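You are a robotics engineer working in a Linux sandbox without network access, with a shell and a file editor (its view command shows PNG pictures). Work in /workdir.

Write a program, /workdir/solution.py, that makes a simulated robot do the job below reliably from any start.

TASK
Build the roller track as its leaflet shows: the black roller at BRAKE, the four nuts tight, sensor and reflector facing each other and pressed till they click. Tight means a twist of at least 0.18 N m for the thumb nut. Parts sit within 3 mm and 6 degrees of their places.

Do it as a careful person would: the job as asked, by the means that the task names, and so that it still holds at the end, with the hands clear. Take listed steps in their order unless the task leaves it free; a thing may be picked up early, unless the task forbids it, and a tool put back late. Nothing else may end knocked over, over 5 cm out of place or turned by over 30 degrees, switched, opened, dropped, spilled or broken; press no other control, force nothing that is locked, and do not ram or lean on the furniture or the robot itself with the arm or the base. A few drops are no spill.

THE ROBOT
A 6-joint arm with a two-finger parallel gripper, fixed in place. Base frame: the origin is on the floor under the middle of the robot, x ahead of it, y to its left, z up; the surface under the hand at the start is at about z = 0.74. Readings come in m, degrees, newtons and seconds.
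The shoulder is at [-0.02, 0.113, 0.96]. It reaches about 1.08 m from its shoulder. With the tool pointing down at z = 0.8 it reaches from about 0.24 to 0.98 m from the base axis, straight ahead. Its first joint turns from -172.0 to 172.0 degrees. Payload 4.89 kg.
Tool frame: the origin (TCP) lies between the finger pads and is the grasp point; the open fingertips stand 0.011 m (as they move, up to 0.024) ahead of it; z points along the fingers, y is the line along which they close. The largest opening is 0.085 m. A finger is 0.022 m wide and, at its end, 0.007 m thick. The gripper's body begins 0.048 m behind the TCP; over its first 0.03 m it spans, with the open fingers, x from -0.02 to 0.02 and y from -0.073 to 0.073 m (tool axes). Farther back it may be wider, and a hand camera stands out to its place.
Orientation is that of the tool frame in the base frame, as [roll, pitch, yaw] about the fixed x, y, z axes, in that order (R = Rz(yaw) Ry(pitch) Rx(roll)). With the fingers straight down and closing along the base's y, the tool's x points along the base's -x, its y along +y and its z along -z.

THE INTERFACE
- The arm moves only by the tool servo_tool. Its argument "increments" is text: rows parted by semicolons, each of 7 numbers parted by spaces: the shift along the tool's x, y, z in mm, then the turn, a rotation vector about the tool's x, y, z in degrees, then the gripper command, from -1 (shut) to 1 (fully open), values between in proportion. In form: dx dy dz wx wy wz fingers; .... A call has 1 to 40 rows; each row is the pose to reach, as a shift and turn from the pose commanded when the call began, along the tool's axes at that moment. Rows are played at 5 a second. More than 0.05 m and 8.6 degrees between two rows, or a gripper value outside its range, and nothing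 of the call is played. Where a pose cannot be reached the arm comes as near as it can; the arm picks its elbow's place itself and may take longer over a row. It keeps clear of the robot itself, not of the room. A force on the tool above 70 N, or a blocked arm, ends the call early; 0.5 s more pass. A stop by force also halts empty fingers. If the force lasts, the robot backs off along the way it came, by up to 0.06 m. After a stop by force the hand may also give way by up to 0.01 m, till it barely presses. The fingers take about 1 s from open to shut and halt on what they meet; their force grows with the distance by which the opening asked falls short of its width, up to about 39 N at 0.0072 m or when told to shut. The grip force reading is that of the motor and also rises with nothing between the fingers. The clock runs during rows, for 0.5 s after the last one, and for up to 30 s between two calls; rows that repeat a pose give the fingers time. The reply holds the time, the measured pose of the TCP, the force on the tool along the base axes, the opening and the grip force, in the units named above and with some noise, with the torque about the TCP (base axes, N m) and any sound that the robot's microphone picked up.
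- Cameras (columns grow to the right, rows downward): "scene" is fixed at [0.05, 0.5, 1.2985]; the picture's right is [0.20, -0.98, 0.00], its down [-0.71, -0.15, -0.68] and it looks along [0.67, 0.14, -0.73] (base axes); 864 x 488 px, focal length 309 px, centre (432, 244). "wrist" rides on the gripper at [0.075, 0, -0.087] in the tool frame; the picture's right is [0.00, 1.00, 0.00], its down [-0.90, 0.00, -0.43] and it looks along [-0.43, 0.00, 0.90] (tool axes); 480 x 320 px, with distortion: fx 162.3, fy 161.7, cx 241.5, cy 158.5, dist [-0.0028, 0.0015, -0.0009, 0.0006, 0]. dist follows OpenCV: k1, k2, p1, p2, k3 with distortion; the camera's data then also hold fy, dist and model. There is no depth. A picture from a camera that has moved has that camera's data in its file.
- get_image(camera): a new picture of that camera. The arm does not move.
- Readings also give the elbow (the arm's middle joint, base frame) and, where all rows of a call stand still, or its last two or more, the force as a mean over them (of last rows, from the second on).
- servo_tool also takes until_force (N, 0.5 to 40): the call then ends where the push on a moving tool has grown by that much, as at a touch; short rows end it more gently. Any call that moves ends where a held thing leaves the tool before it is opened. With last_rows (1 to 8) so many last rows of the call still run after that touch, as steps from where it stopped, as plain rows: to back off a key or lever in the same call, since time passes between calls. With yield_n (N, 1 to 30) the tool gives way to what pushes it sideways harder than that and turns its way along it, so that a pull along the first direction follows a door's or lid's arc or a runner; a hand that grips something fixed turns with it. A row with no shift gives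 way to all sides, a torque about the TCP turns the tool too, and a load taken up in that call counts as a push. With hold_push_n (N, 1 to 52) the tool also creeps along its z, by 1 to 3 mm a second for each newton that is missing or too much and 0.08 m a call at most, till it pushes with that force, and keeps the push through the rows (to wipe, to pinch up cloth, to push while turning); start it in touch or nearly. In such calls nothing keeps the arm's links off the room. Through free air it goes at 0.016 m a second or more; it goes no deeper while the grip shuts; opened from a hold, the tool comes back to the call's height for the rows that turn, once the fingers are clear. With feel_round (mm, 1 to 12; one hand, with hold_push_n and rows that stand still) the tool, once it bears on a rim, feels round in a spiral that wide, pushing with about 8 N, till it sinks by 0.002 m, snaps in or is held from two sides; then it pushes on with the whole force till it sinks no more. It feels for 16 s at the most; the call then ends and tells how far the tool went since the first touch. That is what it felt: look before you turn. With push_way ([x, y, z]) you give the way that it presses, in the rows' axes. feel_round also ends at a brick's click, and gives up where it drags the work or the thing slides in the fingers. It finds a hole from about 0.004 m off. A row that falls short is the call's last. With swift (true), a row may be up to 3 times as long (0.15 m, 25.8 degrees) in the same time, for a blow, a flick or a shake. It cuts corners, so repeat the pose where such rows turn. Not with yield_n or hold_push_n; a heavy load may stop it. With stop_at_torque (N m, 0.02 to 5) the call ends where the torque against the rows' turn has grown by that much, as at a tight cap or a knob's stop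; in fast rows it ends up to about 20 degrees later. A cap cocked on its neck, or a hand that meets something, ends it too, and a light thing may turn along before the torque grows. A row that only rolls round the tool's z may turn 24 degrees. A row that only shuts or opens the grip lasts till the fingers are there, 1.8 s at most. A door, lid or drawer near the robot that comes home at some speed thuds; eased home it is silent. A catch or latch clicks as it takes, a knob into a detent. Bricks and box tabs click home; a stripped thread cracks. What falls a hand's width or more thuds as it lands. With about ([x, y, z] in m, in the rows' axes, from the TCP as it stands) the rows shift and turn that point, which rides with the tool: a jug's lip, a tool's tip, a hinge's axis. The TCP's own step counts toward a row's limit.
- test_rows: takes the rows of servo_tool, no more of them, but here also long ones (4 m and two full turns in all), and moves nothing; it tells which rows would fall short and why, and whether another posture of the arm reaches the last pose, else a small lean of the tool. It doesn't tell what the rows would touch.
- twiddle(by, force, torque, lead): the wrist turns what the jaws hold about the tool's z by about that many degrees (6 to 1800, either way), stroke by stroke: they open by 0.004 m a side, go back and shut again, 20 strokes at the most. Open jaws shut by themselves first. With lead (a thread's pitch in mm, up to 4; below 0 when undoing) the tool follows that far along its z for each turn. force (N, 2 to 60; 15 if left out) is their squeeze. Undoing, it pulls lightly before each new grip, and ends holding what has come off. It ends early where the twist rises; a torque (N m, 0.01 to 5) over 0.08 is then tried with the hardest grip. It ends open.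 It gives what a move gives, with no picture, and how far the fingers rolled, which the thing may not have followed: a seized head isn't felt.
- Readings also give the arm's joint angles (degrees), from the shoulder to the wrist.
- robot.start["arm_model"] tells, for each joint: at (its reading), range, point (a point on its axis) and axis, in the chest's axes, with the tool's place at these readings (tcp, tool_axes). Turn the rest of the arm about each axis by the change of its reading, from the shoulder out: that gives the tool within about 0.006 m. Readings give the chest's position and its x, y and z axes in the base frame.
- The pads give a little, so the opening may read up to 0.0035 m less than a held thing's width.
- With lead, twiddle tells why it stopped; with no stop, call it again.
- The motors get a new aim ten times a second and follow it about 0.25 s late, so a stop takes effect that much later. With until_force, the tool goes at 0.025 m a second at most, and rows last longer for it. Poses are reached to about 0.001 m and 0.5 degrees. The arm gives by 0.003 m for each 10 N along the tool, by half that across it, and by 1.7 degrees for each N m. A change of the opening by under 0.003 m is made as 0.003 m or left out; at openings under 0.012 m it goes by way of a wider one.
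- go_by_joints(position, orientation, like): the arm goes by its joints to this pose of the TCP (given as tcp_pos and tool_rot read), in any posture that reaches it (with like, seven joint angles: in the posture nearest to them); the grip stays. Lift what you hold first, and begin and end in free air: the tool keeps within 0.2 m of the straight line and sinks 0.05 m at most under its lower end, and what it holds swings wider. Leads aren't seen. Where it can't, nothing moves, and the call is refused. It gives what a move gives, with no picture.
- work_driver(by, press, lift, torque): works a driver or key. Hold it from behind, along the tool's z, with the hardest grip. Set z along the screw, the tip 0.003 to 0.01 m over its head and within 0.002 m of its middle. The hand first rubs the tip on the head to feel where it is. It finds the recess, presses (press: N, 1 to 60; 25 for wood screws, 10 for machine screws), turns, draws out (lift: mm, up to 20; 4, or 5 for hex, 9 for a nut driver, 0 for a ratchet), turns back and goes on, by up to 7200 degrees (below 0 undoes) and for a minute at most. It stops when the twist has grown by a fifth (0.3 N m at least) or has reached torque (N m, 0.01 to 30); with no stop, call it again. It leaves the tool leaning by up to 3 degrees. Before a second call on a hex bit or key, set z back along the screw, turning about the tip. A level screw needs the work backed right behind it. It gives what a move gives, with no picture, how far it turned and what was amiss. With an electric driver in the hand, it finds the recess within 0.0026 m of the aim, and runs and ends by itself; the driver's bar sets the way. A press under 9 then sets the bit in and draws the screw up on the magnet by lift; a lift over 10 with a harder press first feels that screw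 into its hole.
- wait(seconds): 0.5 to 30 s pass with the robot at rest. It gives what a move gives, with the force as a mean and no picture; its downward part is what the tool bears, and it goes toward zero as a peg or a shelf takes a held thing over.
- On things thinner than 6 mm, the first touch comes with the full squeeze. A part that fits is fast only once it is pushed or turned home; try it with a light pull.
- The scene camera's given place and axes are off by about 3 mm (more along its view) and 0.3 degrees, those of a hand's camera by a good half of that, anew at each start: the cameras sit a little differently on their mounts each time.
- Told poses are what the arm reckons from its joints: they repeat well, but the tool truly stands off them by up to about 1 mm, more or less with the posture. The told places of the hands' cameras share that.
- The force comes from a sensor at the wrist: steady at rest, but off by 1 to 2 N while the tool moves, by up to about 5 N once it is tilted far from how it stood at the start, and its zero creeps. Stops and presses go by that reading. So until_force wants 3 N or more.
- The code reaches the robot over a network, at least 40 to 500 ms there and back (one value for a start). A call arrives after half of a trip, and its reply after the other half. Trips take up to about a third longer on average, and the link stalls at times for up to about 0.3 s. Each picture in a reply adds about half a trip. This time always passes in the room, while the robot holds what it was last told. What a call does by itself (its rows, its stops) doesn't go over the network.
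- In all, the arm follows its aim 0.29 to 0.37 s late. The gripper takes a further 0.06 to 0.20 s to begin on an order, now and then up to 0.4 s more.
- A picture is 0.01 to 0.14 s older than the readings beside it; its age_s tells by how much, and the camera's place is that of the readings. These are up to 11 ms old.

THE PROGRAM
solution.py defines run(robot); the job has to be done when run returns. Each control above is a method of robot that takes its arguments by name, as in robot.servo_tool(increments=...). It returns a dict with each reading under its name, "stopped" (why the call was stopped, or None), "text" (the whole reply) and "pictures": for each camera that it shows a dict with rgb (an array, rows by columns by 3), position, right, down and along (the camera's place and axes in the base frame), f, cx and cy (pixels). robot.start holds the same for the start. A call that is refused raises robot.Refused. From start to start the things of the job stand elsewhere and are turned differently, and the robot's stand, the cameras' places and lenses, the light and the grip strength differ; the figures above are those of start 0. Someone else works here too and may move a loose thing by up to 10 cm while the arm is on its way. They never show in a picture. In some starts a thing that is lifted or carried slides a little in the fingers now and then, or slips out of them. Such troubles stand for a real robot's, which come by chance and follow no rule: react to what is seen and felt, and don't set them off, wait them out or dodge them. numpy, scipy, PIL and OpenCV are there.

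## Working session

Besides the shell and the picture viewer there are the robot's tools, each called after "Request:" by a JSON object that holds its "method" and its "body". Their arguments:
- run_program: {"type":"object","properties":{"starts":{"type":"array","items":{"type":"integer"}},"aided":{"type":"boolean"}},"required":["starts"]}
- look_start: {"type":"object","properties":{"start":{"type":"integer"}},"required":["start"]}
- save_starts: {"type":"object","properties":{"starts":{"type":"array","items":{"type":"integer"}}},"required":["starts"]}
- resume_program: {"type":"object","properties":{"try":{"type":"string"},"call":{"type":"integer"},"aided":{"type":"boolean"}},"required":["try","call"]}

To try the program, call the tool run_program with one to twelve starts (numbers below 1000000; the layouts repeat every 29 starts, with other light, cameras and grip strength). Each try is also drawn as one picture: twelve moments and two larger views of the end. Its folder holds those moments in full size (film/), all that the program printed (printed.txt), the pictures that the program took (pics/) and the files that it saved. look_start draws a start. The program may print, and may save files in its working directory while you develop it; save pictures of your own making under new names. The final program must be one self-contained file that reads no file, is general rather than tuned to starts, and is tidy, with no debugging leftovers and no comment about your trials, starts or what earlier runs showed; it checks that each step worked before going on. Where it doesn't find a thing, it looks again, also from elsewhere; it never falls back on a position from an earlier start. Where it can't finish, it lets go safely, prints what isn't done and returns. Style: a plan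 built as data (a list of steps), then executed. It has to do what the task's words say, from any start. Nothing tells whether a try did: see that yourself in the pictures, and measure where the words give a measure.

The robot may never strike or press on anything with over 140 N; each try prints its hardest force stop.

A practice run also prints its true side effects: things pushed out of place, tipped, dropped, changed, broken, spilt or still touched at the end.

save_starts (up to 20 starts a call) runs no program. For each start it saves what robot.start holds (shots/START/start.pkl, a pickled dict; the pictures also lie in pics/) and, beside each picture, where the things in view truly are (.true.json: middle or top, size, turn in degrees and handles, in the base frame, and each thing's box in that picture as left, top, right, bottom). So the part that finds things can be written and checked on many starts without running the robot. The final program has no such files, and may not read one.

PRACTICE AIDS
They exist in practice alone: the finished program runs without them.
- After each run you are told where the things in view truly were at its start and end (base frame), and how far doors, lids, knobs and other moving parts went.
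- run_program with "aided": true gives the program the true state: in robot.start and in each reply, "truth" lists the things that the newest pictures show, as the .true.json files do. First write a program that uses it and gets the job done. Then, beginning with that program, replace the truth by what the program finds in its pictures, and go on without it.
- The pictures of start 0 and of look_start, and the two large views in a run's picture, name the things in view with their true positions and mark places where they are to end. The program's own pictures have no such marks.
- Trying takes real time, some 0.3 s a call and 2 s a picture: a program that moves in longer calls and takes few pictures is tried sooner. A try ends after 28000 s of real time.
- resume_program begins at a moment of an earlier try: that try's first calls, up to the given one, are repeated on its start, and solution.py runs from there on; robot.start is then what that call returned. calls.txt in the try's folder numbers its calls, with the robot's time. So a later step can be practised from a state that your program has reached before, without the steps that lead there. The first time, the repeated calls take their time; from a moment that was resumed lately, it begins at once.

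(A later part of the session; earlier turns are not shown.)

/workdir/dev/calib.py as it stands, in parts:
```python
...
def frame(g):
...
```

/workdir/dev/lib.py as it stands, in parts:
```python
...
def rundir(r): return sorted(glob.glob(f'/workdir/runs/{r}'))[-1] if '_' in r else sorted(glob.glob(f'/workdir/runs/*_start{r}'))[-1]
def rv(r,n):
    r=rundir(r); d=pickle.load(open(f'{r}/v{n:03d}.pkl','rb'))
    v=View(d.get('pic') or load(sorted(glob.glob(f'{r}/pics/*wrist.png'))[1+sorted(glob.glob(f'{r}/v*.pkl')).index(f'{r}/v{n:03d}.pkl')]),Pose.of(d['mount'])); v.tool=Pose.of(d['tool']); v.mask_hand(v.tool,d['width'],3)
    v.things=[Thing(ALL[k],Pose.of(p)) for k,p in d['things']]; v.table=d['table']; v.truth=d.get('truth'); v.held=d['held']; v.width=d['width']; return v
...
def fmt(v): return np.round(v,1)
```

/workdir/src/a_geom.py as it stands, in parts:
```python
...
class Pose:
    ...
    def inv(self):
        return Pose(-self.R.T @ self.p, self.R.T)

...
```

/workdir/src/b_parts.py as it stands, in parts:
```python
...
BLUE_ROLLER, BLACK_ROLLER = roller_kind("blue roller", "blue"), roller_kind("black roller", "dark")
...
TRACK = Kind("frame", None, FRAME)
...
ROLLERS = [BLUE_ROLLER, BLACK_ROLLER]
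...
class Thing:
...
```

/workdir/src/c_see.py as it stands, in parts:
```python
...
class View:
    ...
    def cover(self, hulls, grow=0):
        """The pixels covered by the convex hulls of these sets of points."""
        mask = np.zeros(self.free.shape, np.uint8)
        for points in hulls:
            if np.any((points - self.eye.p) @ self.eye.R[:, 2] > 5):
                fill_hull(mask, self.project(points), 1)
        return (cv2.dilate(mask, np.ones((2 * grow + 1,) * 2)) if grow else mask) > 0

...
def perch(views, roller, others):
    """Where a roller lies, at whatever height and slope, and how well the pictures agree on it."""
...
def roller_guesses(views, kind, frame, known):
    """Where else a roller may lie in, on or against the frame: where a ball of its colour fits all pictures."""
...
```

```bash
cd /workdir; sed -n 1,300p src/f_job.py
```

```text
# ---------------------------------------------------------------------------------------------
# Building
# ---------------------------------------------------------------------------------------------

RETRIES = 5


@dataclass(eq=False)
class Seat:
    kind: Kind
    pose: Pose          # in the frame's axes
    entry: float        # how far above its seat the part first meets the frame
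    catch: float = 0.0  # how far above its seat it rests till it is fastened


class Builder:
    HOVER = 70

    def __init__(self, robot):
        self.arm = Arm(robot)
        self.bench = Bench(self.arm)
        self.outlooks = cycle((swing, y, distance) for swing in (0, 45, -45)
                              for y, distance in ((-70, 420), (-250, 340), (50, 340)))
        self.taken_at = None    # the tool's pose where it took the held part
        self.begun = None       # the seat for which a part was last taken
        self.awkward = []       # places where a part couldn't be got at
        self.balked = []        # the tool's poses at grasps that came to nothing

    # Getting about

    def travel(self, goal):
        """Up, across and down. Wide turns are made away from the leaflet."""
        arm, bench = self.arm, self.bench
        change = np.linalg.norm((arm.pose.inv * goal).six.reshape(2, 3), axis=1)
        stops = []
        if np.hypot(*(goal.p - arm.pose.p)[:2]) > 25 or change[1] > 20:
            hang = FINGERTIP + (0 if bench.held is None else 22)
            stops = [pose + max(bench.table + 118 + hang - pose.p[2], 0) * Z for pose in (arm.pose, goal)]
            if change[1] > 35:
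                stops[1:1] = [pose + bench.front.R[:, 1] * min(-40 - bench.front.inv(pose.p)[1], 0) for pose in stops]
        arm.move(*stops, goal)

    def look_at(self, target, distance, azimuth=None, tilt=0):
        """Goes where the target shows in the middle of the picture, as far as the arm reaches."""
        azimuth = heading(self.arm.shoulder - target) if azimuth is None else azimuth
        pose = self.arm.drawn_in(self.bench.facing(target, azimuth, distance, tilt))
        while self.bench.clearance(pose, self.arm.opening, self.bench.obstacles()) < 20:
            pose = self.arm.drawn_in(pose + 15 * Z)
        self.travel(pose)

    # The frame

    def find_frame(self):
        arm, bench = self.arm, self.bench
        foot, ahead = np.r_[arm.shoulder[:2], bench.table], heading(arm.pose.p - arm.shoulder)
        for swing in (0, 40, 0, -40, -80, -20, 30, 80):
            target = foot + turn(Z, ahead + swing) @ (720, 0, 0)
            for _ in range(2):
                arm.move(bench.facing(target, heading(foot - target), 520, 8))
                view = bench.picture()
                guess = frame_guess(view, bench.table)
                if guess is None:
                    break
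                target = guess.p
            else:
                parts = [Thing(seat.kind, place) for seat, place in bench.mounted.items()]
                fits = [fit([view], FRAME, guess * half, ON_TABLE, reaches=(5, 4, 3, 3, 2, 2), attached=parts)
                        for half in spins(Z, (0, 180))]
                pose, agreement, _ = max(fits, key=lambda found: found[1])
                if agreement > 0.65:
                    bench.frame = pose
                    if bench.front is None:
                        bench.front = pose * Pose(R=turn(Z, 0 if pose.R[:, 1] @ (pose.p - foot) > 0 else 180))
                        bench.leaflet = Thing(LEAFLET, bench.front * Pose(LEAFLET_Y * Y))
                    return
        raise Trouble("the frame isn't to be seen")

    def calibrate(self):
        """Looks at the frame from several sides, which shows how the camera sits on the hand."""
        bench, views = self.bench, []
        for swing, distance, tilt in ((0, 400, 20), (-85, 250, 0), (-35, 230, -15), (35, 240, 22), (85, 250, 0)):
            self.look_at(bench.front((0, -15, 45)), distance, bench.toward_robot() + swing, tilt)
            views.append(bench.picture())
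            views[-1].mask_hand(views[-1].tool, self.arm.width, 8)
        pose, agreement, mount = fit(views, FRAME, bench.frame, (9, 9, 0.2, 0.04, 0.04, 3), mount=bench.mount,
                                     reaches=(6, 5, 4, 3, 2, 2, 1.5, 1.5))
        if agreement < 0.7:
            raise Trouble("the pictures of the frame don't agree")
        bench.mount, bench.table = mount, pose.p[2]
        bench.frame = Pose(pose.p, turn(Z, heading(pose.R[:, 0])))

    def survey(self):
        """Looks over the table, each time from elsewhere."""
        swing, y, distance = next(self.outlooks)
        for x in (-330, 0, 330):
            self.look_at(self.bench.front((x, y, 0)), distance, self.bench.toward_robot() + swing, 10)
            self.bench.observe()

    def search_frame(self, kind):
        """Looks into, round and behind the frame for a part that has gone astray."""
        bench, views = self.bench, []
        self.arm.opening = 85
        for x, y, swing in ((-110, -20, -45), (-110, 100, -80), (0, 0, 0), (110, 100, 80), (110, -20, 45)):
            self.look_at(bench.front((x, y, 30)), 250, bench.toward_robot() + swing)
            views.append(bench.picture())
        bench.measure_leaflet(views)
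        if kind in ROLLERS:
            known = [thing for thing in bench.on_frame() + bench.loose if thing.kind in ROLLERS]
            for guess in roller_guesses(views, kind, bench.frame, known):
                pose, score = perch(views, Thing(kind, guess), known + [Thing(TRACK, bench.frame)])
                log("  guess", fmt(bench.frame.inv(guess.p)), fmt(bench.frame.inv(pose.p)), round(score, 2))  #D
                if score > 0.4:
                    bench.loose.append(Thing(kind, pose, score))
        for view in views:
            bench.observe(view)

    def take_stock(self):
        """The first survey, at which the rollers still lie in their cradles."""
        self.survey()
        for thing in self.bench.loose:
            thing.sure = thing.kind in ROLLERS

    def draw_frame_near(self):
        """Slides the frame toward the robot if a stud or peg is out of the upright hand's reach."""
        arm, bench = self.arm, self.bench
        inward = unit((arm.shoulder - bench.frame.p) * (1, 1, 0))
        farthest = [(x, y, STUD_TOP + 45) for x, y in STUDS] + [(PEG_X, y, PEG_TOP + 60) for y in (-PEG_Y, PEG_Y)]
        excess = max(arm.posture(Pose(p, down(0)))[0] for p in bench.frame(farthest)) - arm.STRETCH
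        if excess < -6:
            return
        bar = Pose(bench.frame((0, 0, 33)), down(bench.toward_robot()))
        arm.opening = 45
        self.travel(bar + 90 * Z)
        if arm.touch(bar, step=5):
            raise Trouble("the hand met something over the frame's middle bar")
        arm.fingers(0)
        if abs(arm.width - 21) > 4:
            raise Trouble("the fingers missed the frame's middle bar")
        arm.through(arm.pose + min(excess + 14, 47) * inward, step=3)
        bench.frame = bench.frame + (arm.pose.p - bar.p) * (1, 1, 0)
        self.let_go(45)
        self.look_at(bench.frame((0, 0, 45)), 260)
        if not bench.measure_frame(bench.picture()):
            raise Trouble("the frame isn't where it was drawn")

    # Finding a part

    def setbacks(self, thing):
        return sum(np.linalg.norm(thing.pose.p - place) < 20 for place in self.awkward)

    def effort(self, thing):
        """Near and clear finds go first. Before them go a stray roller, which may lie in the others' way,
        and one that takes a leaning hand and so a roomy slot."""
        stray = thing.kind in ROLLERS and not thing.sure
        remote = thing.kind is BLUE_ROLLER and self.arm.posture(Pose(thing.pose.p, down(0)))[0] > self.arm.STRETCH + 35
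        distance = 0 if remote else np.linalg.norm(thing.pose.p - self.bench.frame.p)
        return 1000 * self.setbacks(thing) - 700 * stray + distance - 400 * thing.score

    def look_anew(self, thing):
        """Forgets what lies round a part that can't be got at, and looks there again."""
        bench = self.bench
        self.awkward.append(thing.pose.p)
        self.look_at(thing.pose.p, 210, bench.toward_robot() + 35 * (len(self.awkward) % 3 - 1))
        for known in (bench.loose, bench.cradles):
            known[:] = [other for other in known if np.linalg.norm(other.pose.p - thing.pose.p) > 80]
        bench.observe()

    def find(self, kind):
        """A loose part of this kind, seen from near by."""
        bench = self.bench
        for attempt in range(8):
            known = [thing for thing in bench.loose if thing.kind is kind]
            if not known:
                self.search_frame(kind) if attempt == 1 else self.survey()
                continue
            thing = min(known, key=self.effort)
            if not thing.sure and kind in ROLLERS:
                self.locate(thing)
            elif not thing.sure and len(kind.rests) > 1:
                self.study(thing)
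            if thing in bench.loose:
                return thing
        raise Trouble(f"no {kind.name} is to be seen")

    def locate(self, roller):
        """Measures a stray roller from several sides; it may lie on top of something."""
        bench, views = self.bench, []
        self.arm.opening = 85
        for swing in (0, 55, -55):
            self.look_at(roller.pose.p, 230, bench.toward_robot() + swing)
            views.append(bench.picture() if views else bench.observe())
            if roller not in bench.loose:
                return
        others = [thing for thing in bench.loose if 0 < np.linalg.norm(thing.pose.p - roller.pose.p) < 120]
        roller.pose, roller.score = perch(views, roller, others + [Thing(TRACK, bench.frame)])
        roller.seen_from, roller.sure = 150, True
        if roller.score < 0.4 or roller.pose.p[2] < bench.table + 12 or not bench.plausible(roller):
            bench.loose.remove(roller)

    def study(self, thing):
        """Looks at a part from several sides till it is clear how it lies."""
        arm, bench, views, spots = self.arm, self.bench, [], []
        lengthwise = heading(thing.pose.R[:, 2 if abs(thing.pose.R[2, 2]) < 0.5 else 0])
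        outward = heading(thing.pose.p - arm.shoulder)
        sides = [lengthwise + swing for swing in (35, 215, -35, 145) if abs(wrap(lengthwise + swing - outward)) > 32]
        arm.opening = 70
        if thing.seen_from > 260:
            bench.loose.remove(thing)
        for azimuth in sides:
            self.look_at(thing.pose.p, 185, azimuth, -18)
            views.append(bench.observe())
            if thing not in bench.loose:
                return
            spots.append([*thing.pose.p[:2], bench.table])
            if len(views) > 1:
                best, second = attitudes(views, thing, np.mean(spots, 0))
                if best.score > second.score + 35:
                    break
        thing.pose, thing.sure = best.pose, True

    def stations(self, kind):
        """The ways in which a part can lie on a patch of bare table before the frame."""
        bench = self.bench
        self.look_at(bench.front((0, -200, 0)), 380, bench.toward_robot(), 15)
        view = bench.observe()
        spots = bench.front([(x, y, 0) for x, y in product(range(-260, 261, 20), range(-300, -130, 20))])

        def merit(spot):
            room = min(thing.kind.shape.distance(thing.pose.inv([spot + 20 * Z])) for thing in bench.obstacles())
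            return 600 * bareness(view, spot) + room - 0.1 * np.linalg.norm(spot - bench.front((0, -220, 0)))

        spot = np.r_[max(spots, key=merit)[:2], bench.table]
        return [Pose(spot, turn(Z, yaw)) * rest for rest in kind.rests for yaw in range(0, 360, 30)]

    def slide_clear(self, thing):
        """Slides a hemmed-in part to where it has more room, under the shut fingertips."""
        arm, bench, shape = self.arm, self.bench, thing.kind.shape
        self.look_at(thing.pose.p, 260, bench.toward_robot())
        view, obstacles = bench.observe(), bench.obstacles(but=thing)

        def room(shift):
            return min(shape.gap(thing.pose + shift, other.kind.shape, other.pose) for other in obstacles)

        shifts = [turn(Z, way) @ (length, 0, 0) for way, length in product(range(0, 360, 30), (20, 35, 50))]
        if thing.kind in ROLLERS:       # lengthwise only, or it would roll away
            shifts = [length * unit(thing.pose.R[:, 1] * (1, 1, 0)) for length in (-95, -50, 50, 95)]
        shifts = [shift for shift in shifts if min(room(shift / 2), room(shift)) > min(room(0) - 2, 3)]
        if thing not in bench.loose or not shifts:
            return
        foot = np.r_[thing.pose.p[:2], bench.table]
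        shift = max(shifts, key=lambda s: min(room(s), 50) + 80 * bareness(view, foot + s))
        top = np.r_[thing.pose.p[:2], thing.pose(shape.skeleton)[:, 2].max() + FINGERTIP]
        costs = {tool: max(self.hold_cost(tool + s, 0, obstacles) for s in (0, shift))
                 for tool in [Pose(top, down(azimuth)) for azimuth in range(0, 360, 15)]}
        tool = min(costs, key=costs.get)
        if costs[tool] < np.inf:
            self.touch_top(thing, tool)
            arm.through(arm.pose + shift, step=2.5, hold_push_n=8)
            arm.move(arm.pose + 10 * Z, arm.pose + self.HOVER * Z, step=10)

    def roll_over(self, rail):
        """Rolls a rail off its side: the shut fingertips press just inside its edge and draw outward."""
        arm, bench, costs = self.arm, self.bench, {}
        obstacles = bench.obstacles(but=rail)
        for half, x, azimuth in product(spins(Z, (0, 180)), (0, -40, 40), (90, -90)):
            way = [rail.pose * half * Pose((x, y, z + FINGERTIP), down(azimuth)) for y, z in ((15.8, 8), (29, 5))]
            costs[tuple(way)] = max(self.hold_cost(tool, 0, obstacles) for tool in way) + abs(x) / 4
        start, end = min(costs, key=costs.get)
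        if costs[start, end] == np.inf:
            self.slide_clear(rail)
        else:
            self.touch_top(rail, start)
            arm.play([arm.pose + -2.2 * Z] * 3)
            arm.through(arm.pose + (end.p - start.p) * (1, 1, 0.2), step=1)
            arm.move(arm.pose + 10 * Z, arm.pose + self.HOVER * Z, step=10)
        bench.loose = [thing for thing in bench.loose if thing is not rail]
        self.look_at(rail.pose.p, 300, bench.toward_robot())
        bench.observe()

    def touch_top(self, thing, tool):
        """Sets the shut fingertips on a part's top."""
        self.arm.opening = 0
        self.travel(tool + 40 * Z)
        if self.arm.touch(tool + 8 * Z, step=4) or not self.arm.touch(tool + -5 * Z, force=4, step=1):
            self.balked.append(tool)
            raise Trouble(f"the fingertips don't find the top of the {thing.kind.name}")

    # Choosing grasps

    def hold_cost(self, tool, opening, obstacles):
        """How tight and awkward it is to come and go with the tool in this pose."""
        poses = [tool * Pose(-back * Z) for back in (0, 22, self.HOVER)]
        tips = [(0, y, FINGERTIP) for y in (-20, 20)]
        balks = sum(np.linalg.norm(tool(tips) - pose(tips), axis=1).max() < 8 for pose in self.balked)
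        if balks > 1 or not self.arm.reaches(tool + 15 * Z, *poses[:2]):
            return np.inf
        room = min(self.bench.clearance(pose, opening, obstacles) for pose in poses)
        stretch, roll = self.arm.posture(tool + 15 * Z)
        cost = 60 * (balks + (stretch > self.arm.STRETCH - 5)) + 4 * max(4 - room, 0) + abs(roll - 20) / 30
        return np.inf if room < 0.5 else cost
```

```bash
cd /workdir; sed -n 300,600p src/f_job.py; cat src/z_debug.py; cat dev/h_fall.py dev/h_fr.py; cat dev/build.py
```

```text
        return np.inf if room < 0.5 else cost

    def route(self, thing, seat, stations=()):
        """The cheapest way to the seat, as (pose, grasp) for each taking and each putting. If no
        grasp fits both ends, the part is put down at stations on the way."""
        kind, obstacles = thing.kind, self.bench.obstacles(but=thing)
        seats = [self.bench.frame * seat.pose * symmetry for symmetry in kind.symmetries]
        grasps = kind.grasps + (kind.turning if stations else [])
        queue, done, order = [], set(), count()

        def offer(cost, chain, poses, grasps):
            for pose, grasp in product(poses, grasps):
                lean = angle(pose.R @ grasp.tool.R[:, 2], -Z)
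                if lean < 58:
                    total = cost + grasp.cost + lean * lean / 150
                    heappush(queue, (total, next(order), False, chain + [(pose, grasp)]))

        offer(0, [], [thing.pose * symmetry for symmetry in kind.symmetries], grasps)
        while queue:
            cost, _, checked, chain = heappop(queue)
            (pose, grasp), holding = chain[-1], len(chain) % 2
            state = id(grasp if holding else pose)
            if state in done or cost == np.inf:
                continue
            if not checked:
                opening = min(grasp.width + (RELEASE if pose in seats else 2 * kind.margin), 85)
                cost += self.hold_cost(pose * grasp.tool, opening, obstacles)
                heappush(queue, (cost, next(order), True, chain))
                continue
            done.add(state)
            if pose in seats:
                return chain
            if holding:
                offer(cost, chain, seats if grasp in kind.grasps else [], [grasp])
                offer(cost + 40, chain, stations, [grasp])
            else:
                offer(cost, chain, [pose], grasps)
        return None

    # Taking and putting

    def take(self, thing, pose, grasp):
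        """Picks the part up, if it is still there; tells whether it was."""
        arm, bench, name = self.arm, self.bench, thing.kind.name
        relative = thing.pose.inv * pose * grasp.tool
        arm.opening = min(grasp.width + 2 * thing.kind.margin, 85)
        for _ in range(3):
            aim = thing.pose * relative
            self.travel(aim * Pose(-self.HOVER * Z))
            view = bench.observe()
            if thing not in bench.loose:
                self.balked.append(aim)
                return False
            if np.abs((aim.inv * thing.pose * relative).six).max() < 6:
                break
        if thing.kind is RAIL and not hole_shows(view, thing.pose):
            self.roll_over(thing)
            return False
        aim = thing.pose * relative
        if not arm.reaches(aim):
            return False
        arm.move(aim * Pose(-45 * Z), step=10)
        if arm.touch(aim * Pose(-12 * Z), step=4) or arm.touch(aim):
            self.awkward.append(thing.pose.p)
            self.balked.append(aim)
            raise Trouble(f"the fingers met something at the {name}")
        arm.fingers(0)
        bench.loose.remove(thing)
        if not -7 < arm.width - grasp.width < 3:
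            self.balked.append(aim)
            arm.fingers(max(grasp.width, arm.width) + 2 * thing.kind.margin)
            raise Trouble(f"the fingers missed the {name}")
        bench.held, bench.grasp, self.taken_at = Thing(thing.kind, grasp.tool.inv), grasp, aim
        bench.cradles += bench.cradle_under(thing)
        arm.move(aim + 20 * Z, aim * Pose(-30 * Z) + 20 * Z, step=8)
        self.look_in_hand()
        return True

    def look_in_hand(self):
        bench = self.bench
        view = bench.picture()
        if not bench.measure_held(view):
            raise Trouble(f"the {bench.held.kind.name} sits badly in the fingers")
        return view

    def hover(self, place, height):
        """Brings the held part over a place in the frame's axes, and returns the tool's pose there."""
        bench = self.bench
        for _ in range(4):
            aim = bench.frame * place * bench.held.pose.inv
            self.travel(aim + height * Z)
            if not bench.measure_frame(self.look_in_hand()):
                raise Trouble("the frame isn't where it was")
            better = bench.frame * place * bench.held.pose.inv
            if not self.arm.reaches(better + -8 * Z):
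                raise Trouble(f"the {bench.held.kind.name} has slid too far in the fingers")
            if np.abs((aim.inv * better).six).max() < 2.5:
                break
        return better

    def let_go(self, opening):
        arm = self.arm
        arm.fingers(opening)
        self.bench.held = None
        arm.move(arm.pose * Pose(-25 * Z), arm.pose * Pose(-self.HOVER * Z), step=10)

    def put_down(self, pose):
        """Sets the held part down on the table."""
        arm, bench, kind = self.arm, self.bench, self.bench.held.kind
        self.travel(pose * bench.held.pose.inv + 25 * Z)
        self.look_in_hand()
        aim = pose * bench.held.pose.inv
        arm.move(aim + 12 * Z, step=5)
        arm.touch(aim + -8 * Z, force=4, step=1)
        self.let_go(arm.width + 2 * kind.margin)
        bench.loose.append(Thing(kind, pose, score=2.0, seen_from=250))     # so that it is the next one taken

    def insert(self, seat, place):
        """Lowers the held part into its seat. Where it sticks, it is lifted and measured anew."""
        arm = self.arm
        for attempt in range(3):
            aim = self.hover(place, seat.entry + 16)
            rest = aim.p[2] + seat.catch
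            for height in (9, 5.5, 3):
                arm.move(aim + (seat.entry + height) * Z, step=3)
            arm.sink(aim + (seat.catch - 2.5) * Z)
            stuck_at = np.inf
            while rest + 3 < arm.pose.p[2] < stuck_at - 3 and (attempt or seat.kind not in ROLLERS):
                stuck_at = arm.pose.p[2]
                arm.feel_round()
                arm.sink(arm.pose + (rest - 2.5 - arm.pose.p[2]) * Z)
            if arm.pose.p[2] < rest + 3:
                return
            arm.move(arm.pose + (aim.p[2] + seat.entry + 16 - arm.pose.p[2]) * Z, step=3)
        raise Trouble(f"the {seat.kind.name} doesn't go home")

    # The steps of the leaflet

    def check(self, seat, lift=0.0, glance=True):
        """Whether the part is in its seat, or so far above it. A glance needs no move."""
        bench, place = self.bench, seat.pose + lift * Z
        bench.mounted[seat] = place
        for swing in (None, 0, 60) if glance else (0, 60):
            if swing is not None:
                self.arm.opening = 85
                self.look_at(bench.frame(place.p), 210, bench.toward_robot() + swing)
            view = bench.picture()
            if bench.measure_frame(view) and bench.shows(view, seat, place):
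                return True
        del bench.mounted[seat]
        return False

    def fetch(self, seat):
        """Gets a part into the hand, held as its seat needs it. Returns its place in the frame's axes."""
        for _ in range(8):
            thing = self.find(seat.kind)
            chain = self.route(thing, seat) or self.route(thing, seat, self.stations(seat.kind))
            if chain is None:
                if self.setbacks(thing) and not self.bench.cradled(thing):
                    self.slide_clear(thing)
                self.look_anew(thing)
            elif self.take(thing, *chain[0]):
                if len(chain) == 2:
                    return self.bench.frame.inv * chain[1][0]
                self.put_down(chain[1][0])
        raise Trouble(f"the {seat.kind.name} can't be got at")

    def mount(self, seat):
        arm = self.arm
        if self.begun is seat:
            if self.check(seat, seat.catch, glance=False):
                return
            if seat.kind in ROLLERS:        # one that fell into the frame has to come out before it is built over
                self.search_frame(seat.kind)
        place = self.fetch(seat)
        self.begun, arm.snapped = seat, False
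        self.insert(seat, place)
        if seat.kind is NUT:
            arm.twiddle(420)
        self.let_go(arm.width + RELEASE)
        if not self.check(seat, seat.catch):
            raise Trouble(f"the {seat.kind.name} isn't in its seat")

    def come_down(self, seat, opening, height):
        """Lowers the empty hand over a seat till its fingertips are at this height or touch."""
        arm, bench = self.arm, self.bench
        place = Pose([*seat.pose.p[:2], height + FINGERTIP], bench.frame.R.T @ down(bench.toward_robot()))
        self.travel(bench.frame * place + 50 * Z)
        if not bench.measure_frame(bench.picture()):
            raise Trouble("the frame isn't where it was")
        arm.fingers(opening)
        for above in (24, 18):
            arm.move(bench.frame * place + above * Z, step=8)
        return arm.touch(bench.frame * place, step=1.5)

    def tighten(self, seat):
        arm = self.arm
        if self.come_down(seat, 38, RAIL_TOP + 3.5):
            raise Trouble("the fingers met something at the nut")
        for _ in range(6):
            stopped = arm.twiddle(1800)
            if stopped:
                break
        self.let_go(44)
        if "torque asked" not in (stopped or ""):
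            raise Trouble(stopped or "the nut doesn't get tight")
        if not self.check(seat):
            raise Trouble("the nut is tight, but not down on the rail")

    def press(self, seat):
        """Presses on the part's top with shut fingers, harder and harder till it clicks."""
        arm = self.arm
        if not self.come_down(seat, 0, seat.pose.p[2] + 18):
            raise Trouble(f"the fingers don't find the {seat.kind.name}")
        touched, free, depth = arm.pose, arm.reply["force"][2], 0
        while not arm.snapped and arm.reply["force"][2] - free < 45 and depth < 20:
            arm.play([arm.pose + -shift * Z for shift in (0.7, 1.4, 2, 2)])
            depth += 2
        arm.play([arm.pose + shift * Z for shift in np.linspace(0, depth + 4, 5)])
        arm.move(touched + 8 * Z, step=4)
        self.let_go(40)
        if not arm.snapped:
            raise Trouble(f"the {seat.kind.name} doesn't click")
        if not self.check(seat):
            raise Trouble(f"the {seat.kind.name} isn't down on its bracket")

    def withdraw(self):
        self.arm.opening = 85
        self.look_at(self.bench.front((0, -60, 45)), 380, self.bench.toward_robot())

    # When something goes wrong

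    def back_off(self):
        """Gets the hand clear and empty; a held part goes back to where it lay."""
        arm, bench = self.arm, self.bench
        arm.play([arm.pose])
        if arm.width < 5:
            bench.held = None
        if bench.held:
            arm.move(arm.pose + 50 * Z, step=8)
            self.travel(self.taken_at + 35 * Z)
            arm.touch(self.taken_at, force=4, step=1.5)
            self.let_go(arm.width + 2 * bench.held.kind.margin)
        else:
            self.let_go(max(arm.opening, arm.width + RELEASE))

    def recover(self):
        """Backs off, and looks what has become of the parts and the frame."""
        arm, bench = self.arm, self.bench
        self.back_off()
        if bench.front is None:
            return
        arm.opening = 85
        self.look_at(np.r_[arm.pose.p[:2], bench.table], 330)
        bench.observe()
        self.look_at(bench.frame((0, 0, 45)), 330, bench.toward_robot())
        if not bench.measure_frame(bench.picture()):
            self.find_frame()


def plan():
    """The steps in the leaflet's order: a name, what does it, and at which seat."""
    steps = [("find the frame", Builder.find_frame), ("calibrate the camera", Builder.calibrate),
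             ("find the parts", Builder.take_stock), ("bring the frame within reach", Builder.draw_frame_near)]
    for i, x in enumerate(SLOTS):
        name, kind = (f"blue roller {i}", BLUE_ROLLER) if i else ("black roller at BRAKE", BLACK_ROLLER)
        steps.append((f"lay in the {name}", Builder.mount, Seat(kind, Pose((x, 0, 46.7)), 17)))
    for i, y in enumerate((60, -60), 1):
        steps.append((f"put on guide rail {i}", Builder.mount, Seat(RAIL, Pose((-8, y, 68)), 28)))
    for i, (x, y) in enumerate(STUDS, 1):
        seat = Seat(NUT, Pose((x, y, RAIL_TOP + 7.4)), 12, catch=6)
        steps += [(f"start thumb nut {i}", Builder.mount, seat), (f"tighten thumb nut {i}", Builder.tighten, seat)]
    steps.append(("put on the end stop", Builder.mount, Seat(END_STOP, Pose((PIN_X, 0, 62)), 20)))
    for kind, y, yaw in ((REFLECTOR, PEG_Y, 180), (SENSOR, -PEG_Y, 0)):
        seat = Seat(kind, Pose((PEG_X, y, 82), turn(Z, yaw)), 14, catch=1.3)
        steps.append((f"put on the {kind.name}", Builder.mount, seat))
        steps.append((f"click the {kind.name} home", Builder.press, seat))
    return steps + [("clear the hand", Builder.withdraw)]


def run(robot):
    builder, steps = Builder(robot), plan()

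    def works(name, *actions):
        try:
            for action, *arguments in actions:
                action(builder, *arguments)
        except (Trouble, robot.Refused) as trouble:
            print(f"{name}: {str(trouble).split(';')[0]}")
            return False
        return True

    for i, (name, *action) in enumerate(steps):
        log("==", name)  #D
        if not (works(name, action) or any(works(name, [Builder.recover], action) for _ in range(RETRIES))):
            works("let go", [Builder.back_off])
            print("Not done:", ", ".join(step[0] for step in steps[i:]))
            return
    print("The roller track is built.")


# ---- debug ----
import time, pickle, traceback, functools
np.set_printoptions(precision=2, suppress=True, linewidth=200)
LOG = open("log.txt", "a", buffering=1)
DBG = dict(calls=0, view=None, depth=0)
def log(*a): print(*a, file=LOG)
def fmt(v): return "[" + " ".join(f"{x:.2f}" for x in np.ravel(v)) + "]"
class Spy:
    def __init__(s, r): s.r = r; s.start = r.start; s.Refused = r.Refused
    def __getattr__(s, n):
        def call(**k):
            DBG["calls"] += 1
            d = getattr(s.r, n)(**k)
            if n != "get_image":
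                b = DBG["b"].bench; F = b.frame or Pose()
                extra = [l for l in d["text"].split("\n") if l.split(":")[0] not in ("clock", "tcp_pos", "tool_rot", "force", "ft_torque", "grip_width", "grasp_force", "joint angles", "elbow", "chest position", "chest axes", "mean force") and not l.startswith("joints allow")]
                log(f"   #{DBG['calls']} t{d['clock']:.0f} {n[:5]}", {a: v for a, v in k.items() if a != "increments"} or "", k.get("increments", "").count(";") + 1, "p", fmt(F.inv(1000 * np.array(d["tcp_pos"]))), "F", np.round(F.R.T @ d["force"], 1), "w", round(1000 * d["grip_width"], 1), "|".join(extra).replace("the force on the tool changed by as much as was asked; the commanded pose now lies on the row's line, as far along as the tool got","touch"))
                DBG["t"] = d["clock"]
            else: DBG["truth"] = d.get("truth"); DBG["pic"] = d["pictures"]["wrist"]
            return d
        return call
def flush_view():
    v = DBG["view"]
    if v is None: return
    DBG["view"] = None; b = DBG["b"].bench
    th = ([Thing(TRACK, b.frame)] + b.on_frame() if b.frame else []) + b.loose + b.in_hand(v)
    pickle.dump(dict(pic=v.pic, truth=v.truth, mount=b.mount.six, table=b.table, tool=v.tool.six, width=v.width, held=b.held is not None, things=[(t.kind.name, t.pose.six) for t in th]), open(f"v{v.n:03d}.pkl", "wb"))
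def wrapm(cls, name, after=None, before=None):
    f = getattr(cls, name)
    @functools.wraps(f)
    def g(self, *a, **k):
        if before: before(self, *a, **k)
        t = time.process_time(); r = f(self, *a, **k); DBG["dt"] = time.process_time() - t
        if after: after(self, r, *a, **k)
        return r
    setattr(cls, name, g)
def _pic(b, v): v.n = DBG["calls"]; v.width = b.arm.width; v.pic = DBG['pic']; v.truth = DBG['truth']; DBG["view"] = v; log(f"   #{v.n} picture")
wrapm(Bench, "picture", _pic, lambda b: flush_view())
wrapm(Arm, "play", None, lambda *a, **k: flush_view())
wrapm(Arm, "through", lambda s, r, *g, **k: log("        err", fmt((g[-1].inv * s.pose).six)))
wrapm(Bench, "measure_frame", lambda b, r, v: log("  frame", round(b.agreement, 2), fmt(b.frame.six[[0, 1, 5]])))
wrapm(Bench, "measure_held", lambda b, r, v: log("  held", round(b.fitted, 2), round(b.share, 2), fmt(np.r_[b.held.pose.p - DBG["h"].p, Pose(R=b.held.pose.R @ DBG["h"].R.T).six[3:]])), lambda b, v: DBG.update(h=b.grasp.tool.inv))
def _obs(b, v, *a):
    desc = lambda t: f"{t.kind.name}{np.round(b.front.inv(t.pose.p)).astype(int)}{t.score:.2f}{tuple(float(x) for x in getattr(t, 'dbg', ()))}"
    log(f"  observe {DBG['dt']:.1f}s", len(b.loose), "new:", *[desc(t) for t in b.loose if t not in DBG["l"]], "gone:", *[desc(t) for t in DBG["l"] if t not in b.loose])
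wrapm(Bench, "observe", _obs, lambda b, *a: DBG.update(l=list(b.loose)))
wrapm(Builder, "calibrate", lambda s, r: log(" mount", fmt(s.bench.mount.six), "table", round(s.bench.table, 2), fmt(s.bench.frame.six)))
wrapm(Builder, "route", lambda s, r, thing, *a: log(f" route {DBG['dt']:.1f}s", thing.kind.name, np.round(s.bench.front.inv(thing.pose.p)), r and [(round(angle((p * g.tool).R[:, 2], -Z)), round(s.arm.posture(p * g.tool)[1]), g.cost) for p, g in r]))
for _n in ("mount", "take", "insert", "put_down", "study", "survey", "draw_frame_near", "stations", "search_frame", "look_anew", "slide_clear", "locate", "roll_over", "check", "recover", "tighten", "press", "find_frame"):
    wrapm(Builder, _n, None, lambda s, *a, _n=_n, **k: log(" " + _n, *[x.kind.name for x in a if isinstance(x, Seat)]))
wrapm(Builder, "__init__", lambda s, r, robot: DBG.update(b=s))
_att = attitudes
def attitudes(*a):
    r = _att(*a); log("  attitudes", [(round(t.score), np.round(t.pose.R[2]).astype(int).tolist()) for t in r[:4]]); return r
_ti = Trouble.__init__
def _tinit(s, *a): _ti(s, *a); log("!! TROUBLE", *a)
Trouble.__init__ = _tinit
HOOK = None
if HOOK: exec(HOOK)
ONLY = None
if ONLY:
    _plan = plan
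    def plan(): return [s for s in _plan() if len(s) < 3 or any(o in s[0] for o in ONLY)]
_run = run
def run(robot):
    try: _run(Spy(robot))
    except Exception: log(traceback.format_exc()); print(traceback.format_exc()[-600:])
    flush_view(); log("END", DBG.get("t"), DBG["calls"], time.process_time())
# practice only: each part is let fall once on its way to the seat
import random
random.seed(time.time())
OVER = {}
RETRIES = 3
_insert = Builder.insert
def insert(self, seat, place):
    arm, bench = self.arm, self.bench
    if seat in DBG.setdefault("fell", []) or seat.kind not in OVER: return _insert(self, seat, place)
    DBG["fell"].append(seat)
    goal = bench.frame * place * bench.held.pose.inv
    up = [p + max(bench.table + 118 + 45.7 - p.p[2], 0) * Z for p in (arm.pose, goal)]
    a = arm.path(arm.pose, arm.drawn_in(up[0]), 35); poses = (a + arm.path(a[-1], arm.drawn_in(up[1]), 35))
    over = [i for i, p in enumerate(poses) if abs(bench.frame.inv(p.p)[0]) < OVER[seat.kind][0] and abs(bench.frame.inv(p.p)[1]) < OVER[seat.kind][1] and i >= len(a) - 1]
    n = random.choice(over or [len(poses) - 1]); spot = bench.frame.inv(poses[n].p); poses = (poses + poses[-1:] * 3)[:n + 3]
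    if len(poses) > 40: arm.play(poses[:20]); poses = poses[20:]; n -= 20
    rows = [[*(arm.pose.inv * p).six, (0 if i < n - 2 else bench.grasp.width + 14) / 42.5 - 1] for i, p in enumerate(poses)]
    arm.note(arm.robot.servo_tool(increments="; ".join(" ".join(f"{v:.3f}" for v in r) for r in rows)))
    arm.opening = bench.grasp.width + 14; arm.play([arm.pose] * 4); arm.fingers(0)
    log("DROP", seat.kind.name, len(bench.mounted), np.round(spot), DBG["calls"]); DBG["key"] = seat.kind.name.split()[-1]
    raise Trouble("let fall")
Builder.insert = insert
def strays(bench, key):
    out = []
    for x in DBG["truth"] or []:
        if x["name"].endswith(key):
            p = bench.frame.inv(1000 * np.array(x["centre"]))
            if abs(p[2] - 21) < 1.6 and abs(p[0]) > 200 and key == "roller": continue
            if any(np.linalg.norm(p - q.p) < 4 for q in bench.mounted.values()): continue
            out.append((np.round(p).astype(int).tolist(), round(wrap(x["yaw"] - heading(bench.frame.R[:, 0]))), x["tilt"]))
    return out
def _after(s, r):
    if DBG.get("key"): log("TRUE", strays(s.bench, DBG["key"]))
wrapm(Builder, "recover", _after)
def run(robot):
    builder = Builder(robot)
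    def works(name, *actions):
        try:
            for action, *arguments in actions: action(builder, *arguments)
        except (Trouble, robot.Refused) as trouble:
            return False
        return True
    for name, *action in plan():
        if "tighten" in name or "click" in name: continue
        log("==", name); c = DBG["calls"]
        if not (works(name, action) or any(works(name, [Builder.recover], action) for _ in range(RETRIES))):
            works("let go", [Builder.back_off]); log("FAIL", name); print("FAIL", name)
            if "roller" in name or len(action) < 2: return
        else: log("OK", name, DBG["calls"] - c)
OVER.update({k: (190, 100) for k in ROLLERS})
import glob,sys
A=sys.argv[1:]; final=A==['final']; hook=[a[1:] for a in A if a[0]=='@']; A=[a for a in A if a[0]!='@']
s=''.join(open(f).read() for f in sorted(glob.glob('/workdir/src/[a-y]_*.py')))
if final: s=''.join(l for l in s.splitlines(True) if not l.rstrip().endswith('#D')).rstrip()+'\n'
else:
    s+=open('/workdir/src/z_debug.py').read()
    if A: s=s.replace('ONLY = None','ONLY = '+repr(A))
    if hook: s=s.replace('HOOK = None','HOOK = '+repr(''.join(open(f'/workdir/dev/h_{h}.py').read() for h in hook)))
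compile(s,'solution.py','exec'); open('/workdir/solution.py','w').write(s); print(len(s.splitlines()),'lines')
```

```bash
cd /workdir; cp dev/final_047.py solution.py; cat dev/lib.py; cat dev/ed.py; cat dev/falls.py; cat dev/seg.py; ls -t dev/t*.py | head -5; python3 dev/falls.py 050 | cut -c1-200 | head -150
```

```text
import glob,pickle,json,time,sys,os
os.environ['OPENBLAS_NUM_THREADS']='1'
from PIL import Image
exec(''.join(open(f).read() for f in sorted(glob.glob('/workdir/src/[a-y]_*.py'))))
np.set_printoptions(precision=2,suppress=True,linewidth=170)
def load(f):
    if f.endswith('.png'):
        p=json.load(open(f[:-4]+'.json')); p['rgb']=np.array(Image.open(f).convert('RGB')); return p
    d=pickle.load(open(f,'rb')); return d['pictures']['wrist']
def toolof(d): return Pose(1000*np.array(d['tcp_pos']),Rotation.from_euler('xyz',d['tool_rot'],degrees=True).as_matrix())
_d=pickle.load(open('/workdir/shots/0/start.pkl','rb')); M0=toolof(_d).inv*View(_d['pictures']['wrist']).told
def wv(f,mount=Pose(),w=85,grow=4):
    v=View(load(f),mount); v.tool=v.told*M0.inv; v.mask_hand(v.tool,w,grow); return v
PAL=dict(table=(120,110,60),grey=(110,120,140),white=(255,255,255),dark=(0,0,0),blue=(0,0,255),red=(255,0,0),orange=(255,130,0),yellow=(255,255,0))
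def classes(v):
    im=np.full(v.rgb.shape,(200,0,200),np.uint8)
    for k,c in PAL.items(): im[v.colours[k]]=c
    im[~v.free]//=2; im[~v.free,1]+=60
    return im
def draw(v,items,sc=2,im=None):
    im=cv2.resize(v.rgb.clip(0,255).astype(np.uint8) if im is None else im,None,fx=sc,fy=sc,interpolation=cv2.INTER_CUBIC)
    for shape,pose in items:
        e=pose.inv(v.eye.p); P,_=shape.edges(e); P=P[~shape.hides(e,P)]
        for p in np.rint((v.project(pose(P))+.5)*sc-.5).astype(int):
            if 0<=p[0]<im.shape[1] and 0<=p[1]<im.shape[0]: im[p[1],p[0]]=(0,255,0)
    return im
def sheet(ims,cols,name='c'):
    H=max(i.shape[0] for i in ims);W=max(i.shape[1] for i in ims)
    ims=[np.pad(i,((0,H-i.shape[0]),(0,W-i.shape[1]),(0,0))) for i in ims]
    while len(ims)%cols: ims.append(ims[0]*0)
    Image.fromarray(np.vstack([np.hstack(ims[i:i+cols]) for i in range(0,len(ims),cols)])).save(f'/workdir/dev/{name}.png')
ALL={k.name:k for k in KINDS+[TRACK]}
def rundir(r): return sorted(glob.glob(f'/workdir/runs/{r}'))[-1] if '_' in r else sorted(glob.glob(f'/workdir/runs/*_start{r}'))[-1]
def rv(r,n):
    r=rundir(r); d=pickle.load(open(f'{r}/v{n:03d}.pkl','rb'))
    v=View(d.get('pic') or load(sorted(glob.glob(f'{r}/pics/*wrist.png'))[1+sorted(glob.glob(f'{r}/v*.pkl')).index(f'{r}/v{n:03d}.pkl')]),Pose.of(d['mount'])); v.tool=Pose.of(d['tool']); v.mask_hand(v.tool,d['width'],3)
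    v.things=[Thing(ALL[k],Pose.of(p)) for k,p in d['things']]; v.table=d['table']; v.truth=d.get('truth'); v.held=d['held']; v.width=d['width']; return v
def overlay(v,sc,things=None,im=None):
    things=v.things if things is None else things
    im=cv2.resize(v.rgb.clip(0,255).astype(np.uint8) if im is None else im,None,fx=sc,fy=sc,interpolation=cv2.INTER_CUBIC)
    for t in things:
        e=t.pose.inv(v.eye.p); P,_=t.kind.shape.edges(e); P=t.pose(P[~t.kind.shape.hides(e,P)])
        P=P[v.at(v.free,P)]
        for o in things:
            if o is not t and len(P): P=P[~o.kind.shape.hides(o.pose.inv(v.eye.p),o.pose.inv(P))]
        for p in np.rint((v.project(P)+.5)*sc-.5).astype(int):
            if 0<=p[0]<im.shape[1] and 0<=p[1]<im.shape[0]: im[p[1],p[0]]=(0,255,0) if t.kind is TRACK else (0,255,255)
    return im
def log(*a): print(*a)
def fmt(v): return np.round(v,1)
def sub(p,*pairs):
    p='/workdir/src/'+p; s=open(p).read()
    for a,b in zip(pairs[::2],pairs[1::2]):
        assert s.count(a)>=1,(p,a); s=s.replace(a,b)
    open(p,'w').write(s)
def repl(p,start,end,new):
    p='/workdir/src/'+p; s=open(p).read(); i=s.index(start); j=s.index(end,i+len(start)) if end else len(s)
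    open(p,'w').write(s[:i]+new+s[j:])
import sys,glob,re
for f in sorted(glob.glob(f'/workdir/runs/{sys.argv[1]}*/log.txt')):
    cur=None; print(f.split('/')[-2])
    for l in open(f):
        l=l.rstrip()
        if l.startswith('=='): cur=dict(drop='',true=None,ev=[])
        elif l.startswith('DROP'): cur['drop']=l.split()[-1]; cur['ev']=[]
        elif l.startswith('TRUE') and cur['true'] is None: cur['true']=l[5:]
        elif l.startswith('!!') and 'let fall' not in l: cur['ev'].append('!'+l[11:40])
        elif re.match(r' (slide_clear|look_anew|survey|search_frame|put_down|locate|study|roll_over)',l): cur['ev'].append(l.split()[0][:4])
        elif l.startswith('Traceback'): print('TRACEBACK')
        elif l[:2] in('OK','FA') and cur['drop']:
            ev=[]; 
            for e in cur['ev']:
                if ev and ev[-1][0]==e: ev[-1][1]+=1
                else: ev.append([e,1])
            if len(sys.argv)<3 or l[0]=='F' or len(ev)>int(sys.argv[2]): print('  ',l[:2],l.split()[-2 if l[0]=='O' else -1],'#'+cur['drop'],(cur['true'] or '')[:70],' '.join(e+(str(n) if n>1 else '') for e,n in ev)[:170])
import sys,re,glob
f=sorted(glob.glob(f'/workdir/runs/{sys.argv[1]}'))[-1]+'/log.txt'; a,b=int(sys.argv[2]),int(sys.argv[3]); full=len(sys.argv)>4; n=0; pics=[]
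for l in open(f):
    m=re.match(r'\s+#(\d+)',l)
    if m: n=int(m.group(1))
    if not a<=n<=b or l.startswith('        err'): continue
    if m and 'picture' in l: pics.append(n); continue
    if m and not full: continue
    if re.match(r'  observe \S+ \d+ new: gone:\s*$',l) or l.startswith('  frame') or l.startswith('  leaflet'): continue
    l=re.sub(r'\(\d.*?\)','',l.rstrip()) if 'observe' in l else l.rstrip()
    print(pics or '',re.sub(r'\s+',' ',l)[:190]); pics=[]
dev/t56.py
dev/t55.py
dev/t54.py
dev/t53.py
dev/t52.py
050_start12
   OK BRAKE #31 [([-181, 23, 38], 135, 97)] sear loca
   OK 1 #87 [([-223, -16, 15], 156, 90)] sear loca look
   OK 2 #147 [([-223, -16, 15], 156, 90), ([245, 35, 15], 110, 90)] sear loca
   OK 3 #202 [([-223, -16, 15], 156, 90), ([45, -1, 61], 12, 86)] sear loca
   OK 4 #257 [([-223, -15, 15], 156, 90), ([-70, 12, 70], -8, 96)] sear loca look surv sear loca look surv sear surv2 loca !the fingers met something at  sear loca
   OK 5 #411 [([-210, -20, 15], 155, 90), ([-71, 13, 70], -8, 96)] sear loca
050_start13
   OK BRAKE #31 [([-198, 29, 15], -175, 90)] sear loca look surv sear loca slid look surv sear loca
   OK 1 #147 [([117, -3, 64], -156, 90)] sear loca
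   OK 2 #203 [([-219, 84, 15], -155, 90)] sear loca
   OK 3 #258 [([-251, 38, 15], 159, 90)] sear loca
   OK 4 #313 [([226, 17, 15], -149, 90)] sear loca
   OK 5 #375 [([218, 4, 15], -14, 90)] sear loca
   OK 6 #431 [([-275, 7, 15], -174, 90)] sear loca
050_start14
   OK BRAKE #31 [([-283, -31, 31], -110, 102)] sear surv loca
   OK 1 #95 [([-252, -26, 32], -157, 103)] sear loca2
   OK 2 #173 [] sear loca
   OK 3 #229 [([231, 13, 31], 81, 105)] sear loca2
   OK 4 #300 [([129, 4, 62], -2, 103)] sear loca
   OK 5 #356 [([-199, -26, 15], 178, 90)] sear loca look
   OK 6 #440 [([-202, -121, 15], 175, 90)] sear loca
050_start15
   OK BRAKE #33 [([-195, 22, 15], -177, 90)] sear loca look surv sear loca slid look surv loca
   OK 1 #139 [([-236, 15, 15], 3, 90)] sear loca
   OK 2 #195 [] sear loca
   OK 3 #251 [([225, 3, 15], 17, 90)] sear loca
   OK 4 #307 [([122, 1, 61], -34, 87)] sear
   OK 5 #356 [([130, 1, 47], 0, 90), ([195, -12, 15], 179, 90)] sear loca look loca slid look loca
050_start16
   OK BRAKE #31 [([14, 1, 66], 179, 89)] sear loca
   OK 1 #99 [([-221, -11, 15], -10, 90)] sear loca
   OK 2 #155 [([261, 6, 15], 176, 90)] sear loca2
   OK 3 #213 [([-194, -12, 15], -2, 90)] sear loca look
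   OK 4 #273 [([261, -1, 15], 174, 90), ([-194, -11, 15], -2, 90)] sear loca2
   OK 5 #331 [([218, 9, 15], -3, 90), ([-194, -11, 15], -2, 90)] sear loca
   FA 6 #583 [([-198, -61, 15], -3, 90)] sear surv sear surv6 !no blue roller is to be seen sear surv sear surv6 !no blue roller is to be seen
050_start17
   OK BRAKE #31 [([-241, 27, 15], 175, 90)] sear loca look loca slid look loca
   OK 1 #121 [([-195, 35, 15], -179, 90)] sear loca look
   OK 2 #181 [([-195, 34, 15], -179, 90), ([125, 2, 35], 156, 116)] sear loca
   OK 3 #237 [([-196, 35, 15], -179, 90), ([200, 11, 15], -177, 90)] sear loca look
   OK 4 #297 [([-238, 74, 15], -4, 90), ([-204, 31, 15], 169, 90), ([200, 12, 15],  sear loca look loca !the fingers met something at  sear loca slid look loca
050_start18
   OK BRAKE #31 [([-198, 25, 15], -3, 90)] sear loca look loca slid look surv sear loca
   OK 1 #131 [] sear loca
   OK 2 #187 [([90, -2, 15], -59, 90)] sear loca
   OK 3 #243 [([319, 141, 15], 147, 90)] sear loca
   OK 4 #299 [([-81, 16, 71], -23, 96)] sear
   FA 5 #349 [([-81, 16, 71], -27, 96), ([213, 17, 15], -176, 90)] sear loca look loca !the fingers met something at  sear !the fingers met something at  sear !the fingers missed the blue r
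050_start19
   OK BRAKE #31 [([-215, -2, 15], -175, 90)] sear loca look loca slid look surv sear loca
   OK 1 #137 [([-198, 3, 36], 167, 117)] sear
   OK 2 #186 [([-197, 3, 35], 167, 117), ([216, -4, 23], 36, 80)] sear loca
   OK 3 #247 [([53, -13, 27], 110, 104)] sear loca
   OK 4 #302 [([-118, 1, 71], 1, 90)] sear
   OK 5 #351 [([-196, 2, 15], -1, 90), ([-119, 1, 71], 1, 90)] sear loca look loca slid look loca look loca slid look loca slid look loca
050_start20
   OK BRAKE #39 [([-198, 47, 15], -5, 90)] sear loca look surv sear loca slid look surv loca look loca slid look surv loca
   OK 1 #205 [] sear loca
   OK 2 #260 [] sear loca
   OK 3 #317 [([74, 4, 63], 5, 104)] sear loca
   OK 4 #372 [([100, 1, 15], 137, 90)] sear loca
   OK 5 #427 [([17, 31, 72], 0, 98)] sear loca
   OK 6 #482 [([-236, 4, 15], 15, 90)] sear loca
050_start21
   FA BRAKE #31 [([-207, 37, 16], -170, 90)] sear loca look loca slid look loca slid look loca slid look loca slid look loca slid look loca slid look loca slid look !the black roller can't be got sear
050_start22
   FA BRAKE #31 [([-274, 43, 31], -48, 104)] sear surv sear surv6 !no black roller is to be seen sear surv sear surv6 !no black roller is to be seen sear loca look surv sear surv6 !no black roller is 
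050_start24
   OK BRAKE #31 [([-195, 21, 15], -178, 90)] sear loca look surv sear loca slid look surv loca look loca slid look surv sear loca slid look surv sear loca slid look surv loca slid look surv loca
   OK 1 #269 [([-206, -15, 15], -16, 90)] sear loca look
   OK 2 #329 [([-206, -15, 15], -16, 90), ([71, 1, 61], -165, 93)] sear loca
   OK 3 #385 [([-206, -16, 15], -16, 90), ([345, 20, 19], -89, 90)] sear loca
   OK 4 #441 [([-292, 54, 19], 86, 90), ([-206, -16, 15], -15, 90)] sear loca
   OK 5 #496 [([-32, 6, 70], -4, 96), ([-206, -16, 15], -15, 90)] sear loca slid look loca slid look loca slid look loca
```

```bash
cd /workdir/dev; cat > t57.py <<'E'
from lib import *
def cs2(view, kind, pose, others=()):
    inside = view.cover([pose(kind.shape.corners[0])]) & view.free & ~view.cover(map(pose, kind.patches))
    solids = [other.pose(corners) for other in others for corners in other.kind.shape.corners]
    inside &= ~view.cover(corners for corners in solids if corners[:, 2].max() > pose.p[2])
    if kind.colour in ("yellow", "orange", "red"):
        inside &= view.colours[kind.colour] | ~view.colours["glare"]
    return (inside & view.colours[kind.colour]).sum() / max(inside.sum(), 15)
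import lib
cases=[('050_start12',270,(-70,12,70)),('050_start18',312,(-81,16,71)),('050_start19',315,(-118,1,71)),('050_start24',509,(-32,6,70)),('050_start15',320,(122,1,61)),('050_start19',150,(-198,3,36))]
for r,n0,true in cases:
    ns=sorted(int(f[-7:-4]) for f in glob.glob(rundir(r)+'/v*.pkl')); ns=[n for n in ns if n>=n0][:5]
    views=[rv(r,n) for n in ns]; th=views[0].things; frame=th[0].pose
    known=[t for t in th if t.kind in ROLLERS]
    print(r,ns,true)
    for g in roller_guesses(views,BLUE_ROLLER,frame,known):
        print('  guess',fmt(frame.inv(g.p)),fmt(frame.R.T@g.R[:,1]))
        for name,f in (('old',colour_share),('new',cs2)):
            lib.colour_share=f; t=time.time()
            p,s=perch(views,Thing(BLUE_ROLLER,g),known+[Thing(TRACK,frame)]); print('    ',name,fmt(frame.inv(p.p)),fmt(frame.R.T@p.R[:,1]),round(s,2),round(time.time()-t,1))
E
python3 t57.py
```

```text
050_start12 [270, 272, 274, 276, 278] (-70, 12, 70)
  guess [-230.7    4.6   19.2] [-0.  1.  0.]
     old [-232.     6.8   14.2] [-0.   1.   0.2] 0.19 7.1
     new [-232.     6.8   14.2] [-0.   1.   0.2] 0.19 7.1
  guess [-62.4   2.1  80.6] [ 0.   1.  -0.1]
     old [-58.1  10.7  73.7] [-0.   1.  -0.2] 0.19 7.6
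     new [-61.8   8.1  78.6] [ 0.   1.  -0.1] 0.4 6.9
050_start18 [312, 314, 316, 318, 320] (-81, 16, 71)
  guess [-66.3   5.6  80.5] [-0.5  0.9 -0.1]
     old [-62.1   9.2  74.2] [-0.4  0.9 -0.1] 0.29 8.6
     new [-60.   18.6  65.2] [-0.5  0.9  0.2] 0.43 7.6
050_start19 [315, 317, 319, 321, 323] (-118, 1, 71)
  guess [-105.8   -0.4   80.6] [-0.1  1.  -0.1]
     old [-103.6    9.1   72.5] [-0.1  1.  -0.3] 0.11 8.4
     new [-102.7    1.    74.6] [-0.1  1.  -0.2] 0.38 7.5
  guess [-45.2  -2.1  82.2] [-0.  1. -0.]
     old [-69.1 -24.2 112.5] [ 0.   0.9 -0.4] 0.04 9.0
     new [-34.8  15.3  65.4] [ 0.   0.9 -0.4] 0.39 7.8
050_start24 [509, 511, 513, 515, 517] (-32, 6, 70)
  guess [-27.9   2.3  82.4] [ 0.1  1.  -0.1]
     old [-33.1   6.7  87.3] [ 0.1  0.9 -0.3] 0.2 8.8
     new [-21.6   8.7  76. ] [0.1 1.  0. ] 0.45 8.0
050_start15 [320, 322, 324, 326, 328] (122, 1, 61)
  guess [-45.6  -1.3  81.9] [-0.  1. -0.]
     old [-34.8   1.9  66.4] [-0.   0.9 -0.4] 0.02 8.8
     new [-34.6  15.7  66.3] [ 0.   0.9 -0.4] 0.44 7.8
  guess [122.8   1.4  62.4] [ 0.1  1.  -0. ]
     old [122.    0.8  61.5] [ 0.1  1.  -0.1] 0.38 8.5
     new [122.    0.8  61.5] [ 0.1  1.  -0.1] 0.63 7.8
050_start19 [150, 152, 154, 156, 158] (-198, 3, 36)
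```

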